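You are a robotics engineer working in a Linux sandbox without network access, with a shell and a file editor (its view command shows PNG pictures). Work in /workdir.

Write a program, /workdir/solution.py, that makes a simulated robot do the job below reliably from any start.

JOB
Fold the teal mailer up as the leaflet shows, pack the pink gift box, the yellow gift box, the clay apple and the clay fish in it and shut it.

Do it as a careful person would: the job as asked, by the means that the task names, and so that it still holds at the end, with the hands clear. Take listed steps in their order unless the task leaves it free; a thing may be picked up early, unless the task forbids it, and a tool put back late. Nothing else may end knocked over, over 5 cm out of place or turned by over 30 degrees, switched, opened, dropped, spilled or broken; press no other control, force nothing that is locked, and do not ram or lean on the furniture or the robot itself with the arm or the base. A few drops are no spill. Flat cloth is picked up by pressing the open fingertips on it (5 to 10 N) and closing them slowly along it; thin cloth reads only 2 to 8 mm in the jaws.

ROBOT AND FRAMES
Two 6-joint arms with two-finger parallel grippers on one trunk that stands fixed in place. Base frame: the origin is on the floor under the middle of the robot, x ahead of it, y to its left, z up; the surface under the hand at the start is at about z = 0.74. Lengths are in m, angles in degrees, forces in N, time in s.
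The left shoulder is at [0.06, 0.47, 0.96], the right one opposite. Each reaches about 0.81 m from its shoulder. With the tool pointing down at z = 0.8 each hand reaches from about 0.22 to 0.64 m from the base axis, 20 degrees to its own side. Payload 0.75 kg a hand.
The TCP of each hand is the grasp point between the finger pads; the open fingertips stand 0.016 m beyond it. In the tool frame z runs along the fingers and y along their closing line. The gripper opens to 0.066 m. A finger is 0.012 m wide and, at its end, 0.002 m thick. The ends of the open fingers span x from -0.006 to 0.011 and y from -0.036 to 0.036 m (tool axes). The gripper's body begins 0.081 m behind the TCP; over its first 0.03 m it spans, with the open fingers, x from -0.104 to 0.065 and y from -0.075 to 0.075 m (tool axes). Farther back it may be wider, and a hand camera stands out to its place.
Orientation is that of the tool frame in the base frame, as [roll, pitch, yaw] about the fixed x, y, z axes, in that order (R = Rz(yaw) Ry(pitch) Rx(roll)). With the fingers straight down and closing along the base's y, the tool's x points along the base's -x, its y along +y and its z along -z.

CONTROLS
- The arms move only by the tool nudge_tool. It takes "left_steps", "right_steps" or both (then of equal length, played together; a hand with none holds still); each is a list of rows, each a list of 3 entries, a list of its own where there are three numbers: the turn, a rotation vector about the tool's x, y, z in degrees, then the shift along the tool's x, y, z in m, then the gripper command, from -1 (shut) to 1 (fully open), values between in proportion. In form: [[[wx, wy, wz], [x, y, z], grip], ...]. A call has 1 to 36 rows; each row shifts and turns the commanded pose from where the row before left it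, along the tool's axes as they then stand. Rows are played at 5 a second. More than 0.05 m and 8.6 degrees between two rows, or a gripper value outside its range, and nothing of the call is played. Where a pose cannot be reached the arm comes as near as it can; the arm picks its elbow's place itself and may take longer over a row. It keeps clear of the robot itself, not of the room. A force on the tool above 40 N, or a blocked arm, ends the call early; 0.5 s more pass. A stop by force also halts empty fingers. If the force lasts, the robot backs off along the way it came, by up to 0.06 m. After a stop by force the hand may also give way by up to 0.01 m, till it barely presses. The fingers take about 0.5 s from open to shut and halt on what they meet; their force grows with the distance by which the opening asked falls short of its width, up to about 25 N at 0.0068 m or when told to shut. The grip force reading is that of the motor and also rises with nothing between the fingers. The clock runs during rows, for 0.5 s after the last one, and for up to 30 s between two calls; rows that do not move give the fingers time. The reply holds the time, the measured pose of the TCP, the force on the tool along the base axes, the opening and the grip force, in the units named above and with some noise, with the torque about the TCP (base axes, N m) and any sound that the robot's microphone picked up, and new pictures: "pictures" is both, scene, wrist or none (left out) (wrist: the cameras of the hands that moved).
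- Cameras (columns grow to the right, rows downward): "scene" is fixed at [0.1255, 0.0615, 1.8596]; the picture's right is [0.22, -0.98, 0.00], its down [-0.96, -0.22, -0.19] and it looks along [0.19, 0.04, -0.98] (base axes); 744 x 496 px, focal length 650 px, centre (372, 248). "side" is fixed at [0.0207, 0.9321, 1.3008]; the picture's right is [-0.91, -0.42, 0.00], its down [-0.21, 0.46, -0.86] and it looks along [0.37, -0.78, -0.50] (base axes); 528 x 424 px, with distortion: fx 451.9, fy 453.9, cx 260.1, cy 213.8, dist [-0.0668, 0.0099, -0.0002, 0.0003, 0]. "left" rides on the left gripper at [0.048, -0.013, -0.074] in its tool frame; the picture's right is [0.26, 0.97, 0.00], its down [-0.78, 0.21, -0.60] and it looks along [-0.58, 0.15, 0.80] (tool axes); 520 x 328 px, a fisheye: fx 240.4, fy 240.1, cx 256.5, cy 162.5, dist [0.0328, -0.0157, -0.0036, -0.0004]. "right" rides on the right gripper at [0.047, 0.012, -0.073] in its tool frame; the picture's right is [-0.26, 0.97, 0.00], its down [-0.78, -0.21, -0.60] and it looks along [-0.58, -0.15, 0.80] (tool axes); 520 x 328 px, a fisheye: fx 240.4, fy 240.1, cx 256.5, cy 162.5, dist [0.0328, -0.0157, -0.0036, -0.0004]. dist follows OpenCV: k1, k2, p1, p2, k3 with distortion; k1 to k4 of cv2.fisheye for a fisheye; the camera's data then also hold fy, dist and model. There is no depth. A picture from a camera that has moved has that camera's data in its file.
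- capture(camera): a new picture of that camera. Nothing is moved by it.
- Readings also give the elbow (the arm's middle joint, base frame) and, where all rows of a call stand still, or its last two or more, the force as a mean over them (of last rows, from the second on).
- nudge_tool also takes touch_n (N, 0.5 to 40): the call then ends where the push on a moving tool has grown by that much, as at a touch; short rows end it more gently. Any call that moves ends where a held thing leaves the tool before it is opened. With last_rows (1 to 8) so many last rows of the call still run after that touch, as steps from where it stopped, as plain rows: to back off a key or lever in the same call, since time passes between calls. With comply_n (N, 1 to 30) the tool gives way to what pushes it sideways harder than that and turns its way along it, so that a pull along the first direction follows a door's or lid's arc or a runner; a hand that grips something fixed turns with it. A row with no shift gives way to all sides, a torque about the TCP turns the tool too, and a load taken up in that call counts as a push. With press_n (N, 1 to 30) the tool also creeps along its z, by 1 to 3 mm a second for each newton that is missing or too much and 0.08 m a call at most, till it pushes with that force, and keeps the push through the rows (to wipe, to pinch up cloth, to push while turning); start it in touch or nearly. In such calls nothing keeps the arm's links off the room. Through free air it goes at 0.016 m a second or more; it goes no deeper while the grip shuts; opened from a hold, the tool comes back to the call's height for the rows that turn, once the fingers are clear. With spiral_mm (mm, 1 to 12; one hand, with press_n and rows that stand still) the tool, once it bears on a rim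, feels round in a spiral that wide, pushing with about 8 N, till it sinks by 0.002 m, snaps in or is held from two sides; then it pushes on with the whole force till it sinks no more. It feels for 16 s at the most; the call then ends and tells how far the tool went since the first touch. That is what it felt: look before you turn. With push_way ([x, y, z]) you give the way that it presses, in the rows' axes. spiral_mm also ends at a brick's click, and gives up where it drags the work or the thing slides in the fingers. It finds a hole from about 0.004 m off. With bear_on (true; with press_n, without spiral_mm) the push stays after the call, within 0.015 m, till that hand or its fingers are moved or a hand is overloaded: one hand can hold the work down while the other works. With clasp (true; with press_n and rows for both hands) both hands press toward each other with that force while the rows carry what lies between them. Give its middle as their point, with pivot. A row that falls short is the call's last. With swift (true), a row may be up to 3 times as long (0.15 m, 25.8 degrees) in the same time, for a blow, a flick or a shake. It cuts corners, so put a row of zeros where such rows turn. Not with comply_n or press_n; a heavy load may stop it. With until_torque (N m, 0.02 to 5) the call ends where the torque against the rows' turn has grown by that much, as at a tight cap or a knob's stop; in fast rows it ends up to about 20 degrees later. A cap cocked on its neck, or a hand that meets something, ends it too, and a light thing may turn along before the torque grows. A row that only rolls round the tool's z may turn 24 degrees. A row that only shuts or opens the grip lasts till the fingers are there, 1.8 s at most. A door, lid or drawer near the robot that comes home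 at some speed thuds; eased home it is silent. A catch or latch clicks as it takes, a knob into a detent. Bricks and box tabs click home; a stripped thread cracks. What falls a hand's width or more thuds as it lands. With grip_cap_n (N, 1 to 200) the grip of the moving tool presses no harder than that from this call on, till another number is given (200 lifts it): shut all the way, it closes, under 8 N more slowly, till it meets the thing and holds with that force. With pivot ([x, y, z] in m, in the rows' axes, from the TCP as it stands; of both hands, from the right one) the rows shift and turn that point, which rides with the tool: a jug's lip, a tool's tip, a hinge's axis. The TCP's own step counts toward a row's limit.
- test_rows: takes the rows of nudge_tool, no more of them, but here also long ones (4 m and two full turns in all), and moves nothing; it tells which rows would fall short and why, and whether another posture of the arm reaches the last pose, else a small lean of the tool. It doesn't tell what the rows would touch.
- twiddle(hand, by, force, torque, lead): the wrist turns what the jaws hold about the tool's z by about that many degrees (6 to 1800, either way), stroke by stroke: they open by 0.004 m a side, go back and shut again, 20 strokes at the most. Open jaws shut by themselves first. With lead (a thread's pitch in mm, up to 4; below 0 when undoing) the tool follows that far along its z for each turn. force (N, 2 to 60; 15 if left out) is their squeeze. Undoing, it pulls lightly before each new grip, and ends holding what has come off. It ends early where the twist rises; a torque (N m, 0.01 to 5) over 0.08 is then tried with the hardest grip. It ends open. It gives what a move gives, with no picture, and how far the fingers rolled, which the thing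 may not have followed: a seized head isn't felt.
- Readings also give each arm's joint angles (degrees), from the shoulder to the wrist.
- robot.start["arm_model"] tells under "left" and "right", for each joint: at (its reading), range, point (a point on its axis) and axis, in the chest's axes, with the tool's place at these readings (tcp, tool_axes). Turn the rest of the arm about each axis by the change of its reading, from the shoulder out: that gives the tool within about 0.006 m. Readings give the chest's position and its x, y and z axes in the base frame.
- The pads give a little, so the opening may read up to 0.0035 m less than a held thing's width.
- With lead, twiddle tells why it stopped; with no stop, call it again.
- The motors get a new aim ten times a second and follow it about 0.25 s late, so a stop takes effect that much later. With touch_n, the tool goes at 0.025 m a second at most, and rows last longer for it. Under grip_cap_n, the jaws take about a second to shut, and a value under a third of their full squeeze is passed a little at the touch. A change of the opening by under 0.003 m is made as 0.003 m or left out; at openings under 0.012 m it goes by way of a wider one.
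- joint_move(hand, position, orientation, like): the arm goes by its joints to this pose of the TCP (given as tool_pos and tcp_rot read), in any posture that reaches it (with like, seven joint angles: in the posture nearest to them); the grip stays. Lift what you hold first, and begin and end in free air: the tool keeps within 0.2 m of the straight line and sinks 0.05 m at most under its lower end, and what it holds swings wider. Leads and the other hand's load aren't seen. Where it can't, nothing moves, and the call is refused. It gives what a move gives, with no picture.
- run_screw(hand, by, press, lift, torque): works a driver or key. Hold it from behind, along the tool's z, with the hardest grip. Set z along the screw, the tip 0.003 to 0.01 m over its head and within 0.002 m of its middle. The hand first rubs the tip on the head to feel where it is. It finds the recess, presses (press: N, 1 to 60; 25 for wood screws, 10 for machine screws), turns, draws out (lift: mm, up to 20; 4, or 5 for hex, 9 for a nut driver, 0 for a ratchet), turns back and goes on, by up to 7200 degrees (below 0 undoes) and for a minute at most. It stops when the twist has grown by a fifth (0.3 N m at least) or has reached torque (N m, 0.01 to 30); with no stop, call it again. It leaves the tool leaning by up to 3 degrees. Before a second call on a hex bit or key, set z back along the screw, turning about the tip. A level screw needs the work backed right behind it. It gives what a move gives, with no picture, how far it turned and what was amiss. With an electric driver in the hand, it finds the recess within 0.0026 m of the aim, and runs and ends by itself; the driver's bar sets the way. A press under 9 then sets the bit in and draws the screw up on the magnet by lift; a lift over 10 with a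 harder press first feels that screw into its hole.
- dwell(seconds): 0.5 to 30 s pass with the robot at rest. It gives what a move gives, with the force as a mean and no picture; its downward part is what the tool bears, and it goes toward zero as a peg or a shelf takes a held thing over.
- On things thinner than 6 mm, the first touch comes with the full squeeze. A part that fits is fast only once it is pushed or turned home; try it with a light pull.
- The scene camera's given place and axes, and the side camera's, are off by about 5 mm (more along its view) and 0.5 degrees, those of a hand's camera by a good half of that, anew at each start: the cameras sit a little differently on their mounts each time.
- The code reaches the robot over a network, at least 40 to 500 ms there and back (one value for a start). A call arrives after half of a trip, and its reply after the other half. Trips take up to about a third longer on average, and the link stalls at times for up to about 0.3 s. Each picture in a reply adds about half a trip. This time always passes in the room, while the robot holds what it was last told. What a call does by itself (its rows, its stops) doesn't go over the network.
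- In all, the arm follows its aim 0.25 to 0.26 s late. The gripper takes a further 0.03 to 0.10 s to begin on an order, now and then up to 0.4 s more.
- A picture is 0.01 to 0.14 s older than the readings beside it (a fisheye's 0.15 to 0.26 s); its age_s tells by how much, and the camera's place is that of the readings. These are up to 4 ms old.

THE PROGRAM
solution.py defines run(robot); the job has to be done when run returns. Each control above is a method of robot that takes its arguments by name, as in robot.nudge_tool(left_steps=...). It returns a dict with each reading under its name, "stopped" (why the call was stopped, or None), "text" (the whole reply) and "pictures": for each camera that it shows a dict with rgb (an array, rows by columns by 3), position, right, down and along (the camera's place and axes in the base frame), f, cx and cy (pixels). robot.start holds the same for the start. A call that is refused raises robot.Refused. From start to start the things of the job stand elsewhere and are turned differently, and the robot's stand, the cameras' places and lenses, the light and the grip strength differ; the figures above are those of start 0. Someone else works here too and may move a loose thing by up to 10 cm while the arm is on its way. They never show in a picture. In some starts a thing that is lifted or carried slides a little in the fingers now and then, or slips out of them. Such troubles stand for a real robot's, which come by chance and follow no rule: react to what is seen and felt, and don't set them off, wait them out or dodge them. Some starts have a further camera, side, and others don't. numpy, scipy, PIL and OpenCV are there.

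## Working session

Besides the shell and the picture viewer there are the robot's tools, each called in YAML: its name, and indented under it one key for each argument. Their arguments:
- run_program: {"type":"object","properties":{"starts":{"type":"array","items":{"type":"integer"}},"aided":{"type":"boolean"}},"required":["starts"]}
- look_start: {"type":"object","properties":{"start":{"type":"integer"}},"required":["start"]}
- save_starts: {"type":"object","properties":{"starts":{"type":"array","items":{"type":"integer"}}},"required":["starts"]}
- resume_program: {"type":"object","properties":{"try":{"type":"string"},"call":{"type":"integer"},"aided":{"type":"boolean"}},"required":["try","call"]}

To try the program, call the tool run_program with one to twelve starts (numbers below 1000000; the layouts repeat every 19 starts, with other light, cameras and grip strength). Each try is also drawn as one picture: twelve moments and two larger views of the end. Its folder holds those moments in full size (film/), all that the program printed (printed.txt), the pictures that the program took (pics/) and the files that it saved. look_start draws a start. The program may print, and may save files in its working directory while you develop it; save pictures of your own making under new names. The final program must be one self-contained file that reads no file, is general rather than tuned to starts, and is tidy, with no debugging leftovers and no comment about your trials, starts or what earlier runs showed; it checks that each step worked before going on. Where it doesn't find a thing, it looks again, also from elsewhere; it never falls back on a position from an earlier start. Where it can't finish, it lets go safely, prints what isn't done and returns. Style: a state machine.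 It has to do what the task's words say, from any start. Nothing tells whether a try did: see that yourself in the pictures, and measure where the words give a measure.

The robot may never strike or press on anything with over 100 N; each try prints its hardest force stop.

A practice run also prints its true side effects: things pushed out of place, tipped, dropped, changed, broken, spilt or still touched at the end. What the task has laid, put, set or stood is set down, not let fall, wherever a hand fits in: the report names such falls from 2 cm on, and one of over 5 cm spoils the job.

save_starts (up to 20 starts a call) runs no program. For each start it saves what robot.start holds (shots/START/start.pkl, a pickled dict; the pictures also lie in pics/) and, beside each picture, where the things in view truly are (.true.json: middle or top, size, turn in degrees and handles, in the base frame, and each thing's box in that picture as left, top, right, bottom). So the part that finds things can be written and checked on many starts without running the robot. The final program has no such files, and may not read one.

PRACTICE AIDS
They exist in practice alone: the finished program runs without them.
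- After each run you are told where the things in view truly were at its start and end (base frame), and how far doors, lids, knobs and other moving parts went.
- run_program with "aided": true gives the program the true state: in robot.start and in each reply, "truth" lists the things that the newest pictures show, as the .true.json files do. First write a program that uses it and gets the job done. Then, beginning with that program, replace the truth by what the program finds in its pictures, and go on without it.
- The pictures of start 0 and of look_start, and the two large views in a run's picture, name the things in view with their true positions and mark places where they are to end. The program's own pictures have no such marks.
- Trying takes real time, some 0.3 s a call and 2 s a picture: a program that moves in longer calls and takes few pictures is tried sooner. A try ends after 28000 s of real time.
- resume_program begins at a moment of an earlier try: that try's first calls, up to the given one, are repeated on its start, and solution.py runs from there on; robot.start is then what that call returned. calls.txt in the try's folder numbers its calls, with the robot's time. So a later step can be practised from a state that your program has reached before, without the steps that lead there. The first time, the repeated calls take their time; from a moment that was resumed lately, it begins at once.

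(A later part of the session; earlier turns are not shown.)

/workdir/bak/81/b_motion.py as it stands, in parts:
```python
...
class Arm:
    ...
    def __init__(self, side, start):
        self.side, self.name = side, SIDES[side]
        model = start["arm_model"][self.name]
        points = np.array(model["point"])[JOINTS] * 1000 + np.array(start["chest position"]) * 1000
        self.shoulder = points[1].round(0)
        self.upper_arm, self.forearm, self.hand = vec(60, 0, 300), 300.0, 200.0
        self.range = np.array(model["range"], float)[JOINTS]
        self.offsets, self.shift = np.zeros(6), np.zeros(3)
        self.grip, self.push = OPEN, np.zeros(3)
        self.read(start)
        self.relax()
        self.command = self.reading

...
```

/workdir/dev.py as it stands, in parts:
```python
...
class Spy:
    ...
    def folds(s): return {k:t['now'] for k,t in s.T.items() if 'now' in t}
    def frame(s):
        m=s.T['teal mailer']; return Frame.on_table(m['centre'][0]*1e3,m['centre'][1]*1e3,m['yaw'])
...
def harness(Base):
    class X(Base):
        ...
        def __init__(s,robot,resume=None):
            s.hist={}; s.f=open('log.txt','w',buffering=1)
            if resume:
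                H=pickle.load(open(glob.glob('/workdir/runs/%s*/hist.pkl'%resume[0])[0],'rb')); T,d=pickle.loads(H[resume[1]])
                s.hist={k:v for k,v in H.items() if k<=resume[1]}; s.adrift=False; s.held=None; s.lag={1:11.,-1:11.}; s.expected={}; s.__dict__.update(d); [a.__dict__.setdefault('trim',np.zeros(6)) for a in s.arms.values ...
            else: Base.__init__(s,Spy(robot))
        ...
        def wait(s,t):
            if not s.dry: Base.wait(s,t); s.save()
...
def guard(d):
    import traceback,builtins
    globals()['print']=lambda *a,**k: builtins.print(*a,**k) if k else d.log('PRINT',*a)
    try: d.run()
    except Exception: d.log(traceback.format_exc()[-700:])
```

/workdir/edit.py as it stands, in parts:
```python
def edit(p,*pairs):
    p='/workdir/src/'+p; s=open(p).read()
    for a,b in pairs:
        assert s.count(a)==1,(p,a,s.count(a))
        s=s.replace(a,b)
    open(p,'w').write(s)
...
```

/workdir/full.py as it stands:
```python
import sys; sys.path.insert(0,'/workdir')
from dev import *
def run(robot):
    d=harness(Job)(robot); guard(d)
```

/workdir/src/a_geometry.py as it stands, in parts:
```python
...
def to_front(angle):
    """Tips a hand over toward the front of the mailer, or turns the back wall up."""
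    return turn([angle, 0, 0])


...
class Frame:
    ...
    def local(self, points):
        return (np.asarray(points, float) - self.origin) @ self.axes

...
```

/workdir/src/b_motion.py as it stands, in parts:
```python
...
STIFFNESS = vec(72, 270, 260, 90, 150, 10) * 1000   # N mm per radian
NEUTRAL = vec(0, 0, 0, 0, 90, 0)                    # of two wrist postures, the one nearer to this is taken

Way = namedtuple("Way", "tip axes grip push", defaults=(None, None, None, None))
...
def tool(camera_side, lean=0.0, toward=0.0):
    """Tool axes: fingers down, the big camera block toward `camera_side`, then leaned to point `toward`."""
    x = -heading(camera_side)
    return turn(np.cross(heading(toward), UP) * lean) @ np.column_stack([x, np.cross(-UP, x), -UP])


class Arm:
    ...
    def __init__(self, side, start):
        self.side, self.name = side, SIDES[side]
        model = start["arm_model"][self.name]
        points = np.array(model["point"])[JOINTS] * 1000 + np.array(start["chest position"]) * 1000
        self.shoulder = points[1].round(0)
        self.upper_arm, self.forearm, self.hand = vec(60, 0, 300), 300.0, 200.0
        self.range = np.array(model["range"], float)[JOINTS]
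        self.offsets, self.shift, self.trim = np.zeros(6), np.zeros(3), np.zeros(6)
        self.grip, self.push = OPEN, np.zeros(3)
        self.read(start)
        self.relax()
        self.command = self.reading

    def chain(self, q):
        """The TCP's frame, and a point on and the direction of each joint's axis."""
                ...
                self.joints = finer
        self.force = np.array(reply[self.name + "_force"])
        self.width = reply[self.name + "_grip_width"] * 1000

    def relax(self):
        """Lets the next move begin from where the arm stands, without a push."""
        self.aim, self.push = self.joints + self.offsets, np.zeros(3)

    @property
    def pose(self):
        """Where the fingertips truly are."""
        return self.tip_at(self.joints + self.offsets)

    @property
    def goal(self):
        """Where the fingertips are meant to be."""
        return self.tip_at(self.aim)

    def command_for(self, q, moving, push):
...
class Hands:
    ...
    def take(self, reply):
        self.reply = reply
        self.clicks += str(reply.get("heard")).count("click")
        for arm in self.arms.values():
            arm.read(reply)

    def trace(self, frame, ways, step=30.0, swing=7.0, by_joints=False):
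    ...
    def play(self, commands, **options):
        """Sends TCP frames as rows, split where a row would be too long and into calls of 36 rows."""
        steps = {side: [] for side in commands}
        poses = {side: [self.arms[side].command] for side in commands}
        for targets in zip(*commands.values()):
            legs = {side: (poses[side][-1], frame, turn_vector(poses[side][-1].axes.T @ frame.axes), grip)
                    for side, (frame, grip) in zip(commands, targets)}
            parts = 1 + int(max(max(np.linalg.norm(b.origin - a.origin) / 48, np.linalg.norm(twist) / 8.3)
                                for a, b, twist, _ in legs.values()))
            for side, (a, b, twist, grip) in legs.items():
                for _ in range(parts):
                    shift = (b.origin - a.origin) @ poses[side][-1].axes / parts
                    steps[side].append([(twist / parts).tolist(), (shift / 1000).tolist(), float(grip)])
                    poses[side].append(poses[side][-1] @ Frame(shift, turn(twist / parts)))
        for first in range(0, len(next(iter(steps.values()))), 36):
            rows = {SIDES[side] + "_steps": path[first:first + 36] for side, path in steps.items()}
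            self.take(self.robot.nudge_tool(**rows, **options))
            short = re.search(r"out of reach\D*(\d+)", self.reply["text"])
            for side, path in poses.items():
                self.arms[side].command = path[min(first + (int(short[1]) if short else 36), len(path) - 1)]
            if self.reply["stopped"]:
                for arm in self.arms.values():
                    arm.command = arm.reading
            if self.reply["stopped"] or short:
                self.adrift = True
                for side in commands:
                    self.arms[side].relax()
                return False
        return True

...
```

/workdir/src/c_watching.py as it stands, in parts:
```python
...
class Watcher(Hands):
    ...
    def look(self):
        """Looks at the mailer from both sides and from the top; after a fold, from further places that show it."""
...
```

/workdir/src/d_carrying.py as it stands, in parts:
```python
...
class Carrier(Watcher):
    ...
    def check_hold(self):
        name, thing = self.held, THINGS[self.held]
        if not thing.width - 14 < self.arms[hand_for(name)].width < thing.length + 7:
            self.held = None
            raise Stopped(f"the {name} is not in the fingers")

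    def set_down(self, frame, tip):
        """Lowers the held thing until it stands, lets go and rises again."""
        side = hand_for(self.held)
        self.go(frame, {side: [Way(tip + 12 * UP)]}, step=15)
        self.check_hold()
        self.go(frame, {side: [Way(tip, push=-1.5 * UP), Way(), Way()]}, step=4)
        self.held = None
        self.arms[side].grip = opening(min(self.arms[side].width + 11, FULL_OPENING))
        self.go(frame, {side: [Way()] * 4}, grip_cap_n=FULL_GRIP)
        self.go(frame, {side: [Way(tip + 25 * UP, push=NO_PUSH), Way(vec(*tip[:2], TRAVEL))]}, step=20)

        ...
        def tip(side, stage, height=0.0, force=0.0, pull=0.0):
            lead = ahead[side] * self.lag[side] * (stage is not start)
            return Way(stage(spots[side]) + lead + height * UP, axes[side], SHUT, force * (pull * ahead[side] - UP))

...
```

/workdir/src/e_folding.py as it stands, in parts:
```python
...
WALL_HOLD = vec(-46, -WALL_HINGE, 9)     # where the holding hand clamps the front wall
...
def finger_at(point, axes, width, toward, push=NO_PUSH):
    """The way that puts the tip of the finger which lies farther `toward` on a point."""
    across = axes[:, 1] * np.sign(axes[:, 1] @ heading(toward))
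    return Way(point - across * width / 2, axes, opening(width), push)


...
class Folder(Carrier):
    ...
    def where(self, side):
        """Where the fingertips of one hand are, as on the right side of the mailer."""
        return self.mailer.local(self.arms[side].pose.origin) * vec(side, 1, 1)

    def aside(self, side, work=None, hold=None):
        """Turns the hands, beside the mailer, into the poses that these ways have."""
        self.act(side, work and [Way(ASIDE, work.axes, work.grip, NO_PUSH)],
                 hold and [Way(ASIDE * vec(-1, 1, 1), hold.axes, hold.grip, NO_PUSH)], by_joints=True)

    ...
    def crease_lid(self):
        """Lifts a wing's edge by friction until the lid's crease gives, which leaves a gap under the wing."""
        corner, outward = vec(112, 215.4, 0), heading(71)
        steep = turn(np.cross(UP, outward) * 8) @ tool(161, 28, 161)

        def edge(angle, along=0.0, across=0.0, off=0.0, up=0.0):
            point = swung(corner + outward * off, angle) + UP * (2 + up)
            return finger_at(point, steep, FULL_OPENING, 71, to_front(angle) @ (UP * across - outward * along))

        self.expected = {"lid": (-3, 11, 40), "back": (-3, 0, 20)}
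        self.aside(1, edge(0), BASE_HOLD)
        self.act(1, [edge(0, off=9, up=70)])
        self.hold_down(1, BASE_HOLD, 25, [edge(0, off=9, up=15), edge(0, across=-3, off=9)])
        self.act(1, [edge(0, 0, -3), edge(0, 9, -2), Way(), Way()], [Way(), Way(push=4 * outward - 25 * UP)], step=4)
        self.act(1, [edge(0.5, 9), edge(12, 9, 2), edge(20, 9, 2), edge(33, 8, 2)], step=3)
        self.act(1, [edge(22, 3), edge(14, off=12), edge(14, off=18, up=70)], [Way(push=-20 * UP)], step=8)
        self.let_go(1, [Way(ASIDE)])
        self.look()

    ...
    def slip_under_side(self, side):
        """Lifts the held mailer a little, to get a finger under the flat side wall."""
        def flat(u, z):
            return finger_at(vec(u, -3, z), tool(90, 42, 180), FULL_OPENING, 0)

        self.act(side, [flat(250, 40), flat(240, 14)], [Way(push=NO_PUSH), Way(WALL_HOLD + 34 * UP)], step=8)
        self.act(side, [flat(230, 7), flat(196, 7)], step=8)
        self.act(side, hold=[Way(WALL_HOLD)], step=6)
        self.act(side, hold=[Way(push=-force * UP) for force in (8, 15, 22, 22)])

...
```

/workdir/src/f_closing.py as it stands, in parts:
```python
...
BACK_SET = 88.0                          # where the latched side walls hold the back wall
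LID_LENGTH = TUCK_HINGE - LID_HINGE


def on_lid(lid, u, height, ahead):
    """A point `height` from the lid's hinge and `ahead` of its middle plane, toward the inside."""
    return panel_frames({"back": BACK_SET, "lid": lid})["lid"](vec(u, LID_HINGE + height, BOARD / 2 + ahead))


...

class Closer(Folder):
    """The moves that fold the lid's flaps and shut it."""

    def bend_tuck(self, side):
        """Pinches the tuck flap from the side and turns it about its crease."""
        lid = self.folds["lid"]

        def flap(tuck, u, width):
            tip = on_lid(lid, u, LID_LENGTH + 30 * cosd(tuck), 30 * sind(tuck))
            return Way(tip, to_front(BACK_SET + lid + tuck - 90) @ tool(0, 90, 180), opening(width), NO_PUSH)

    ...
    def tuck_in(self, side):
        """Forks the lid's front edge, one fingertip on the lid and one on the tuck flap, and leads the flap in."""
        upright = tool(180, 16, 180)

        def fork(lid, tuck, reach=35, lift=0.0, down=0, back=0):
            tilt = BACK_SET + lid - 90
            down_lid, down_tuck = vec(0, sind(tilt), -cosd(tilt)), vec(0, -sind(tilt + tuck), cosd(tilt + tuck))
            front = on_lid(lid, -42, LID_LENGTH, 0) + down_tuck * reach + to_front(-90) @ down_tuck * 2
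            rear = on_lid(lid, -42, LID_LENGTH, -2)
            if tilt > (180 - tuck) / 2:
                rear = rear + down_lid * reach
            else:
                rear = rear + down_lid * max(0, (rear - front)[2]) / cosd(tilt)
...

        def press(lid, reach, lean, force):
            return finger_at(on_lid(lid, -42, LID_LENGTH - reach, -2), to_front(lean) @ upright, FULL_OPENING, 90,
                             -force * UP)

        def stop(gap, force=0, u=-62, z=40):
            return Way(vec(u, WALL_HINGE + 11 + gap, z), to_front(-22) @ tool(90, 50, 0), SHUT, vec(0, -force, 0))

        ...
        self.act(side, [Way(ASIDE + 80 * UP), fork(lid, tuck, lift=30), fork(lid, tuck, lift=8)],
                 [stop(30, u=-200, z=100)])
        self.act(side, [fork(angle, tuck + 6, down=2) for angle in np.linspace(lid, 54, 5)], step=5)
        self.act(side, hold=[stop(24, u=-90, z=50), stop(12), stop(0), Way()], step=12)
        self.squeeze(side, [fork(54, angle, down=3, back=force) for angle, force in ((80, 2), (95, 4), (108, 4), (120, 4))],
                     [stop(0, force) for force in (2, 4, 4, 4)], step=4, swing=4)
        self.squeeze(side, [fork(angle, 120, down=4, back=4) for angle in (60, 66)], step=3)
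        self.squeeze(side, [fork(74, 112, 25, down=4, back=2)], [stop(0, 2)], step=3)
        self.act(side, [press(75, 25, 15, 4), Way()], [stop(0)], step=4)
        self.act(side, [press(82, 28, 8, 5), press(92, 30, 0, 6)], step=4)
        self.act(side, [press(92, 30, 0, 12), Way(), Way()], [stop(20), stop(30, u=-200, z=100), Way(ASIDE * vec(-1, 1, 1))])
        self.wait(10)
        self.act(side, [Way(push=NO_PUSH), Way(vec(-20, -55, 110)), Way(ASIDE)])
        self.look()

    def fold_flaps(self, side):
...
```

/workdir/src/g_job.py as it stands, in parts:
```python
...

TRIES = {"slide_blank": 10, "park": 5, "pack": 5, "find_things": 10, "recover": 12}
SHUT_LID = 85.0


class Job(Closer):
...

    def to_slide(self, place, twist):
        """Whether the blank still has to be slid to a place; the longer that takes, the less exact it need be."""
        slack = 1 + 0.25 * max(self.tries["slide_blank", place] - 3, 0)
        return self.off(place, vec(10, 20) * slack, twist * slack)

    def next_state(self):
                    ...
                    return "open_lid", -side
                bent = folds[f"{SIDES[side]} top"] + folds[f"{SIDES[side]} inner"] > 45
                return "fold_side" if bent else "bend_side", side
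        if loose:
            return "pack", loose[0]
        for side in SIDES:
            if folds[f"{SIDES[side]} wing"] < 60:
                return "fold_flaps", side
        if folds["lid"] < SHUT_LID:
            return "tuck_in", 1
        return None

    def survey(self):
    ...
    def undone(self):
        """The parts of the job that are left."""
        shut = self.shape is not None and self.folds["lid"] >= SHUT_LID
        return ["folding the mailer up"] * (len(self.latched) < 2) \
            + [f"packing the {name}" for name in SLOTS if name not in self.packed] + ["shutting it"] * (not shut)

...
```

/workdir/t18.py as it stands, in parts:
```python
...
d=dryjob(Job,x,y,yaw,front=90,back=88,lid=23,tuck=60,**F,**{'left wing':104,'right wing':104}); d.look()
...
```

```bash
cd /workdir && cat > /tmp/e1.py <<'EOF'
import sys; sys.path.insert(0,'/workdir')
from edit import *
edit('b_motion.py',
("NEUTRAL = vec(0, 0, 0, 0, 90, 0) ", "FRESH_TRIM = vec(0, 0.3, 0, 0.3, 0.1, -0.25)        # what commands lack after they were set to a reading\nNEUTRAL = vec(0, 0, 0, 0, 90, 0) "),
("""        self.offsets, self.shift, self.trim = np.zeros(6), np.zeros(3), np.zeros(6)
""","""        self.offsets, self.shift = np.zeros(6), np.zeros(3)
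"""),
("""        self.relax()
        self.command = self.reading

""","""        self.relax()
        self.reset_command()

"""),
("""    @property
    def pose(self):
        \"\"\"Where the fingertips truly are.\"\"\"""","""    def reset_command(self):
        \"\"\"Follows the robot when it has set the commanded pose to the measured one.\"\"\"
        self.command, self.trim = self.reading, FRESH_TRIM

    @property
    def pose(self):
        \"\"\"Where the fingertips truly are.\"\"\""""),
("""                for arm in self.arms.values():
                    arm.command = arm.reading
""","""                for arm in self.arms.values():
                    arm.reset_command()
"""),
("""            arm.command = arm.reading
        self.adrift = False""","""            arm.reset_command()
        self.adrift = False"""))
edit('d_carrying.py',
("""        self.go(frame, {side: [Way(tip + 12 * UP)]}, step=15)
        self.check_hold()
        self.go(frame, {side: [Way(tip, push=-1.5 * UP), Way(), Way()]}, step=4)
""","""        self.go(frame, {side: [Way(tip + 26 * UP)]}, step=15)
        self.check_hold()
        for height, force in ((12, 0), (6, 0), (0, 1.5)):
            self.go(frame, {side: [Way(tip + height * UP, push=-force * UP), Way(), Way()]}, step=4)
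            if frame.local(self.arms[side].pose.origin)[2] > tip[2] + height + 5.5:
                break
"""),
("""[Way(tip + 25 * UP, push=NO_PUSH),""","""[Way(tip + 40 * UP, push=NO_PUSH),"""))
edit('e_folding.py',
("edge(20, 9, 2), edge(33, 8, 2)]","edge(20, 9, 2), edge(37, 8, 2)]"),
("Way(WALL_HOLD + 34 * UP)], step=8)","Way(WALL_HOLD + 40 * UP)], step=8)"))
EOF
python3 /tmp/e1.py; cat t18.py; cat t24.py; cat edit.py
```

```text
from dev import *
x,y,yaw=map(float,sys.argv[1:4])
F={f'{s} {p}':90 for s in('left','right') for p in('outer','top','inner','front ear','back ear')}
d=dryjob(Job,x,y,yaw,front=90,back=88,lid=23,tuck=60,**F,**{'left wing':104,'right wing':104}); d.look()
d.tuck_in(1)
from dev import *
d=dryjob(Job,390,0,-90,back=88,front=88,lid=10,**{'%s %s'%(s,p):90 for s in('left','right') for p in('front ear','back ear')},**{'left outer':90,'left top':85,'left inner':90})
d.look(); d.seat_side(-1)
def edit(p,*pairs):
    p='/workdir/src/'+p; s=open(p).read()
    for a,b in pairs:
        assert s.count(a)==1,(p,a,s.count(a))
        s=s.replace(a,b)
    open(p,'w').write(s)
def swap(p,start,end,new):
    p='/workdir/src/'+p; s=open(p).read(); a=s.index(start); b=s.index(end,a) if end else len(s)
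    open(p,'w').write(s[:a]+new+s[b:])
```

```bash
cd /workdir && grep -ah "tuck_in:11[01] " runs/08[012]*/log.txt | grep " L\[-2" | cut -c1-70; cat > /tmp/e2.py <<'EOF'
import sys; sys.path.insert(0,'/workdir')
from edit import *
edit('f_closing.py',
("""LID_LENGTH = TUCK_HINGE - LID_HINGE
""","""LID_LENGTH = TUCK_HINGE - LID_HINGE
LID_HOME = 66.0                          # a fingertip on the shut lid is no higher than this
"""),
("""class Closer(Folder):
    \"\"\"The moves that fold the lid's flaps and shut it.\"\"\"
""","""def lid_press(lid, reach, lean, force):
    \"\"\"The way that puts the rear one of the open fingers on the lid, `reach` from its front edge.\"\"\"
    return finger_at(on_lid(lid, -42, LID_LENGTH - reach, -2), to_front(lean) @ tool(180, 16, 180), FULL_OPENING, 90,
                     -force * UP)


class Closer(Folder):
    \"\"\"The moves that fold the lid's flaps and shut it.\"\"\"

    def __init__(self, robot):
        super().__init__(robot)
        self.lid_home = False
"""),
("""        upright = tool(180, 16, 180)

""",""),
("""        def press(lid, reach, lean, force):
            return finger_at(on_lid(lid, -42, LID_LENGTH - reach, -2), to_front(lean) @ upright, FULL_OPENING, 90,
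                             -force * UP)

""",""),
("""        self.act(side, [press(75, 25, 15, 4), Way()], [stop(0)], step=4)
        self.act(side, [press(82, 28, 8, 5), press(92, 30, 0, 6)], step=4)
        self.act(side, [press(92, 30, 0, 12), Way(), Way()], [stop(20), stop(30, u=-200, z=100), Way(ASIDE * vec(-1, 1, 1))])
        self.wait(10)
        self.act(side, [Way(push=NO_PUSH), Way(vec(-20, -55, 110)), Way(ASIDE)])
        self.look()
""","""        self.act(side, [lid_press(75, 25, 15, 4), Way()], [stop(0)], step=4)
        self.act(side, [lid_press(82, 28, 8, 5), lid_press(92, 30, 0, 6)], step=4)
        self.act(side, [lid_press(92, 30, 0, 10)], [stop(20), stop(30, u=-200, z=100), Way(ASIDE * vec(-1, 1, 1))])
        self.press_home(side)

    def press_home(self, side):
        \"\"\"Presses harder until the lid sinks no more, and feels whether it has come down to the walls' height.\"\"\"
        for force in (15, 20, 25, 30):
            before = self.where(side)[2]
            self.act(side, [Way(push=-force * UP), Way(), Way()])
            if before - self.where(side)[2] < 1.5:
                break
        self.wait(10)
        self.lid_home = self.where(side)[2] < LID_HOME
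        self.act(side, [Way(push=NO_PUSH), Way(vec(-20, -55, 110)), Way(ASIDE)])
        self.look()

    def press_lid(self, side):
        \"\"\"Presses down a lid whose flaps are in, but which is not yet home.\"\"\"
        down = lid_press(92, 30, 0, 0)
        self.expected = {"lid": (20, 91, 93)}
        self.aside(side, down)
        self.act(side, [Way(down.tip + 70 * UP), Way(down.tip + 40 * UP)])
        self.act(side, [down, lid_press(92, 30, 0, 10), Way()], step=4)
        self.press_home(side)
"""))
edit('g_job.py',
("""TRIES = {"slide_blank": 10, "park": 5, "pack": 5, "find_things": 10, "recover": 12}
SHUT_LID = 85.0
""","""TRIES = {"slide_blank": 10, "crease_lid": 5, "park": 5, "pack": 5, "find_things": 10, "recover": 12}
TUCKED_LID, SHUT_LID = 70.0, 82.0        # the least angles at which the lid is seen with its flap in, and shut
"""),
("""    def to_slide(self""","""    @property
    def shut(self):
        return self.lid_home and self.folds["lid"] >= SHUT_LID

    def to_slide(self"""),
("""        if folds["lid"] < SHUT_LID:
            return "tuck_in", 1
        return None
""","""        if folds["lid"] < TUCKED_LID:
            return "tuck_in", 1
        return None if self.shut else ("press_lid", 1)
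"""),
("""        shut = self.shape is not None and self.folds["lid"] >= SHUT_LID
""",""),
("""* (not shut)""","""* (not self.shut)"""))
EOF
python3 /tmp/e2.py; sed -i 's/s.expected={}; s.__dict__.update(d)/s.expected={}; s.lid_home=False; s.__dict__.update(d)/' dev.py
cat >> t18.py <<'EOF'
d.press_lid(1)
EOF
python3 t18.py 400 0 -86 | cut -c1-200 | tail -22
```

```text
552 tuck_in:110 R[-40,-58,59] e[2,-1,-3] F[0,0,10] w65 L[-239,-20,132]
585 tuck_in:110 R[-42,-59,62] e[0,-2,-1] F[0,-1,11] w66 L[-238,-18,133
561 tuck_in:110 R[-41,-59,60] e[1,-2,-2] F[1,-1,9] w65 L[-239,-19,134]
568 tuck_in:110 R[-41,-53,64] e[1,4,1] F[8,-4,17] w65 L[-241,-21,126] 
545 tuck_in:111 R[-42,-60,60] e[0,-3,-2] F[-3,1,3] w66 L[-242,-20,133]
531 tuck_in:111 R[-39,-60,61] e[3,-3,-2] F[7,-5,4] w66 L[-238,-18,136]
520 tuck_in:111 R[-44,-61,69] e[-2,-4,7] F[-2,1,5] w66 L[-236,-17,138]
536 tuck_in:111 R[-39,-57,62] e[3,0,0] F[-3,2,3] w66 L[-239,-18,132] e
546 tuck_in:111 R[-38,-60,61] e[4,-3,-2] F[-1,1,5] w66 L[-236,-19,134]
565 tuck_in:111 R[-41,-63,61] e[1,-6,-2] F[3,-3,2] w66 L[-242,-16,129]
tuck_in:105  [16] [22, 13, 112, 31, 51, -91] [10, 19, 120, 62, 65, -16]
tuck_in:106  [17] [51, 43, 50, 18, 69, -47] [11, 40, 87, 59, 70, -5]
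tuck_in:108 R.fin-1/T:-11@19 R.fin+1/T:-4@7 R.fin-1/L:-2@5 R.fish/T:2@19 [20] [56, 45, 58, 11, 65, -42]
tuck_in:109 R.fin-1/T:-11@0 L.fin+1/lbe:-2@17 R.fish/T:2@0 [18] [28, 52, 77, 67, 58, 0]
tuck_in:110 R.fin-1/T:-12@8 R.fish/T:-8@8 L.fin+1/lbe:-2@2 R.root-1/T:1@8 [9] [61, 39, 74, -13, 42, -28] [28, 52, 77, 67, 58, 0]
tuck_in:112 R.fin-1/T:-12@0 R.fish/T:-8@1 R.root-1/T:-8@5 L.fin+1/lbe:-2@0 [9] [66, 38, 84, -40, 33, -4]
tuck_in:113 L.fin+1/lbe:-2@0 R.fin-1/T:-1@0 R.root-1/T:2@0 [5] [68, 38, 87, -52, 32, 8] [28, 52, 77, 67, 58, 0]
tuck_in:114 R.root-1/T:-8@6 L.fin+1/lbe:-2@0 R.rail/T:0@7 [8] [63, 39, 78, -6, 42, -30] [28, 52, 77, 67, 58, 0]
tuck_in:115 R.root-1/T:-8@0 R.rail2/T:-8@5 R.rail/T:-6@2 L.fin+1/lbe:-2@0 R.body/T:-2@5 [6] [58, 46, 67, 12, 55, -42]
tuck_in:116 R.rail2/T:-8@0 R.rail/T:-4@0 L.fin+1/lbe:-2@0 R.body/T:-2@0 R.root-1/T:7@0 [13] [58, 46, 67, 12, 55, -42] [10, 19, 120, 62, 65, -16]
press_home:123 R.rail2/T:-8@0 R.rail/T:-4@0 R.body/T:-2@0 R.root-1/T:7@0 [4] [58, 46, 67, 12, 55, -42]
press_home:128 R.fin-1/T:-12@5 R.root-1/T:-10@2 R.rail2/T:-8@0 R.rail/T:-4@0 R.fish/T:-3@3 R.body/T:-2@0 [13] [27, 13, 109, 19, 53, -78]
press_home:129  [18] [7, 14, 117, 70, 83, -41] [7, 14, 117, 70, 83, -41]
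press_home:129  [7] [10, 43, 71, 49, 94, -33] [10, 43, 71, 49, 94, -33]
press_home:129  [8] [12, 7, 121, 57, 63, -28] [12, 7, 121, 57, 63, -28]
press_lid:135  [15] [27, 13, 109, 19, 53, -78]
press_lid:136  [12] [58, 42, 65, 11, 60, -41]
press_lid:137  [13] [58, 46, 67, 12, 55, -42]
press_home:123  [4] [58, 46, 67, 12, 55, -42]
press_home:128  [13] [27, 13, 109, 19, 53, -78]
press_home:129  [18] [10, 43, 71, 49, 94, -33] [10, 43, 71, 49, 94, -33]
press_home:129  [8] [12, 7, 121, 57, 63, -28] [12, 7, 121, 57, 63, -28]
```

```bash
cd /workdir
./bk; cat > solution.py <<'EOF'
import sys; sys.path.insert(0,'/workdir')
from dev import *
def run(robot):
    d=harness(Job)(robot,('082_start3',534)); guard(d)
EOF
```

```text
next run 83
```

resume_program:
  try: "082_start3"
  call: 534
  aided: true

```text
start 3: the program ran to its end; ended at 1388 s after 13 calls; force stops 0; side effects: none; picture: runs/083_start3/film.png
truly, at the start (base frame, m): teal mailer middle [0.373, 0.16, 0.741], turned -148.0 degrees; pink gift box middle [0.254, -0.17, 0.749], turned -65.0 degrees; teal mailer inside top [0.375, 0.156, 0.743], turned -148.0 degrees; yellow gift box middle [0.418, -0.205, 0.749], turned 73.0 degrees; clay apple middle [0.268, 0.448, 0.749], turned 15.0 degrees; clay fish middle [0.536, 0.398, 0.75], turned -1.0 degrees; teal mailer right lid wing middle [0.377, -0.045, 0.741], turned to 0.0 degrees (shut 90.0, open 0.0); teal mailer right back ear middle [0.32, 0.025, 0.741], turned to 0.0 degrees (shut 90.0, open 0.0); teal mailer lid middle [0.465, 0.01, 0.741], turned to -0.0 degrees (shut 90.0, open 0.0); teal mailer back wall middle [0.42, 0.084, 0.741], turned to -0.0 degrees (shut 90.0, open 0.0); teal mailer tuck flap middle [0.509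, -0.061, 0.741], turned to -0.0 degrees (shut 90.0, open 0.0); teal mailer right outer wall middle [0.269, 0.095, 0.741], turned to -0.0 degrees (shut 90.0, open 0.0); teal mailer right wall top middle [0.241, 0.078, 0.741], turned to 0.0 degrees (shut 90.0, open 0.0); teal mailer right inner wall middle [0.213, 0.061, 0.741], turned to 0.0 degrees (shut 90.0, open 0.0); teal mailer left front ear middle [0.427, 0.295, 0.741], turned to -0.0 degrees (shut 90.0, open 0.0); teal mailer left lid wing middle [0.554, 0.064, 0.741], turned to 0.0 degrees (shut 90.0, open 0.0)
truly, at the end (base frame, m): teal mailer middle [0.408, -0.006, 0.741], turned -82.0 degrees; pink gift box middle [0.444, -0.035, 0.752], turned -170.0 degrees; teal mailer inside top [0.412, -0.006, 0.743], turned -82.0 degrees; yellow gift box middle [0.395, -0.036, 0.752], turned -171.0 degrees; clay apple middle [0.436, 0.032, 0.752], turned -144.0 degrees; clay fish middle [0.387, 0.028, 0.753], turned -83.0 degrees; teal mailer left wall top middle [0.395, 0.083, 0.8], turned to 93.6 degrees (shut 90.0, open 0.0); teal mailer right wall top middle [0.422, -0.096, 0.801], turned to 88.8 degrees (shut 90.0, open 0.0); teal mailer right front ear middle [0.389, -0.1, 0.77], turned to 89.5 degrees (shut 90.0, open 0.0); teal mailer left outer wall middle [0.395, 0.086, 0.771], turned to 89.5 degrees (shut 90.0, open 0.0); teal mailer left inner wall middle [0.396, 0.079, 0.771], turned to 85.7 degrees (shut 90.0, open 0.0); teal mailer right outer wall middle [0.422, -0.099, 0.771], turned to 89.5 degrees (shut 90.0, open 0.0); teal mailer left front ear middle [0.362, 0.078, 0.77], turned to 89.5 degrees (shut 90.0, open 0.0); teal mailer left back ear middle [0.427, 0.088, 0.769], turned to 89.5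 degrees (shut 90.0, open 0.0); teal mailer left lid wing middle [0.397, 0.07, 0.777], turned to 103.2 degrees (shut 90.0, open 0.0); teal mailer right inner wall middle [0.421, -0.092, 0.772], turned to 90.5 degrees (shut 90.0, open 0.0)
truly, parts that move: teal mailer right lid wing turns from 90 (shut) to 0 (open) degrees: 0 at the start, -17.7 to 172 on the way, 102.8 at the end; teal mailer right back ear turns from 90 (shut) to 0 (open) degrees: 0 at the start, -1.2 to 153.5 on the way, 89.5 at the end; teal mailer lid turns from 90 (shut) to 0 (open) degrees: -0 at the start, -24.6 to 91.5 on the way, 91.3 at the end; teal mailer back wall turns from 90 (shut) to 0 (open) degrees: -0 at the start, -0.4 to 91.3 on the way, 91 at the end; teal mailer tuck flap turns from 90 (shut) to 0 (open) degrees: -0 at the start, -0.3 to 115.7 on the way, 88.2 at the end; teal mailer right outer wall turns from 90 (shut) to 0 (open) degrees: -0 at the start, -0 to 90.4 on the way, 89.5 at the end; teal mailer right wall top turns from 90 (shut) to 0 (open) degrees: 0 at the start, 0 to 110.1 on the way, 88.8 at the end; teal mailer right inner wall turns from 90 (shut) to 0 (open) degrees: 0 at the start, 0 to 107.5 on the way, 90.5 at the end
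```

```bash
cd /workdir && tail -12 runs/083_start3/log.txt | cut -c1-150; cp full.py solution.py; ./bk
```

```text
534 ===== ('press_lid', 1) t=1354
535 press_lid:135 R[243,-20,131] e[3,0,1] F[0,-1,-2] w66  
536 press_lid:136 R[-43,-56,106] e[-1,1,4] F[1,-1,-1] w66  
537 press_lid:137 R[-43,-56,60] e[-1,1,-2] F[-7,7,8] w66  
538 press_home:123 R[-43,-56,60] e[-1,1,-3] F[-1,2,10] w66  
540 press_home:128 R[237,-19,134] e[-3,1,4] F[-1,6,0] w66  
541 press_home:129 R[234,83,152] e[-1,-2,2] F[0,-3,-1] w66 L[-233,87,152] e[2,2,2] F[-2,-11,0] w66  
544 press_home:129 R[240,-29,183] e[0,1,3] F[-1,5,-2] w66 L[-239,-27,179] e[1,3,-1] F[1,4,-2] w66  
547 LOOK press_home:129 406 -3 -81.5 K=91 F=90 lbe=90 lfe=90 li=90 lo=90 lt=90 lw=103 L=88 rbe=90 rfe=90 ri=90 ro=90 rt=90 rw=104 T=88 mis0.00 
      TRUE M[408, -6, 741] y-82 t0 lbe=90 lfe=90 li=86 lo=90 lt=94 lw=103 rbe=90 rfe=90 ri=90 ro=90 rt=89 rw=103 t=1387
547 ===== None t=1387
next run 84
```

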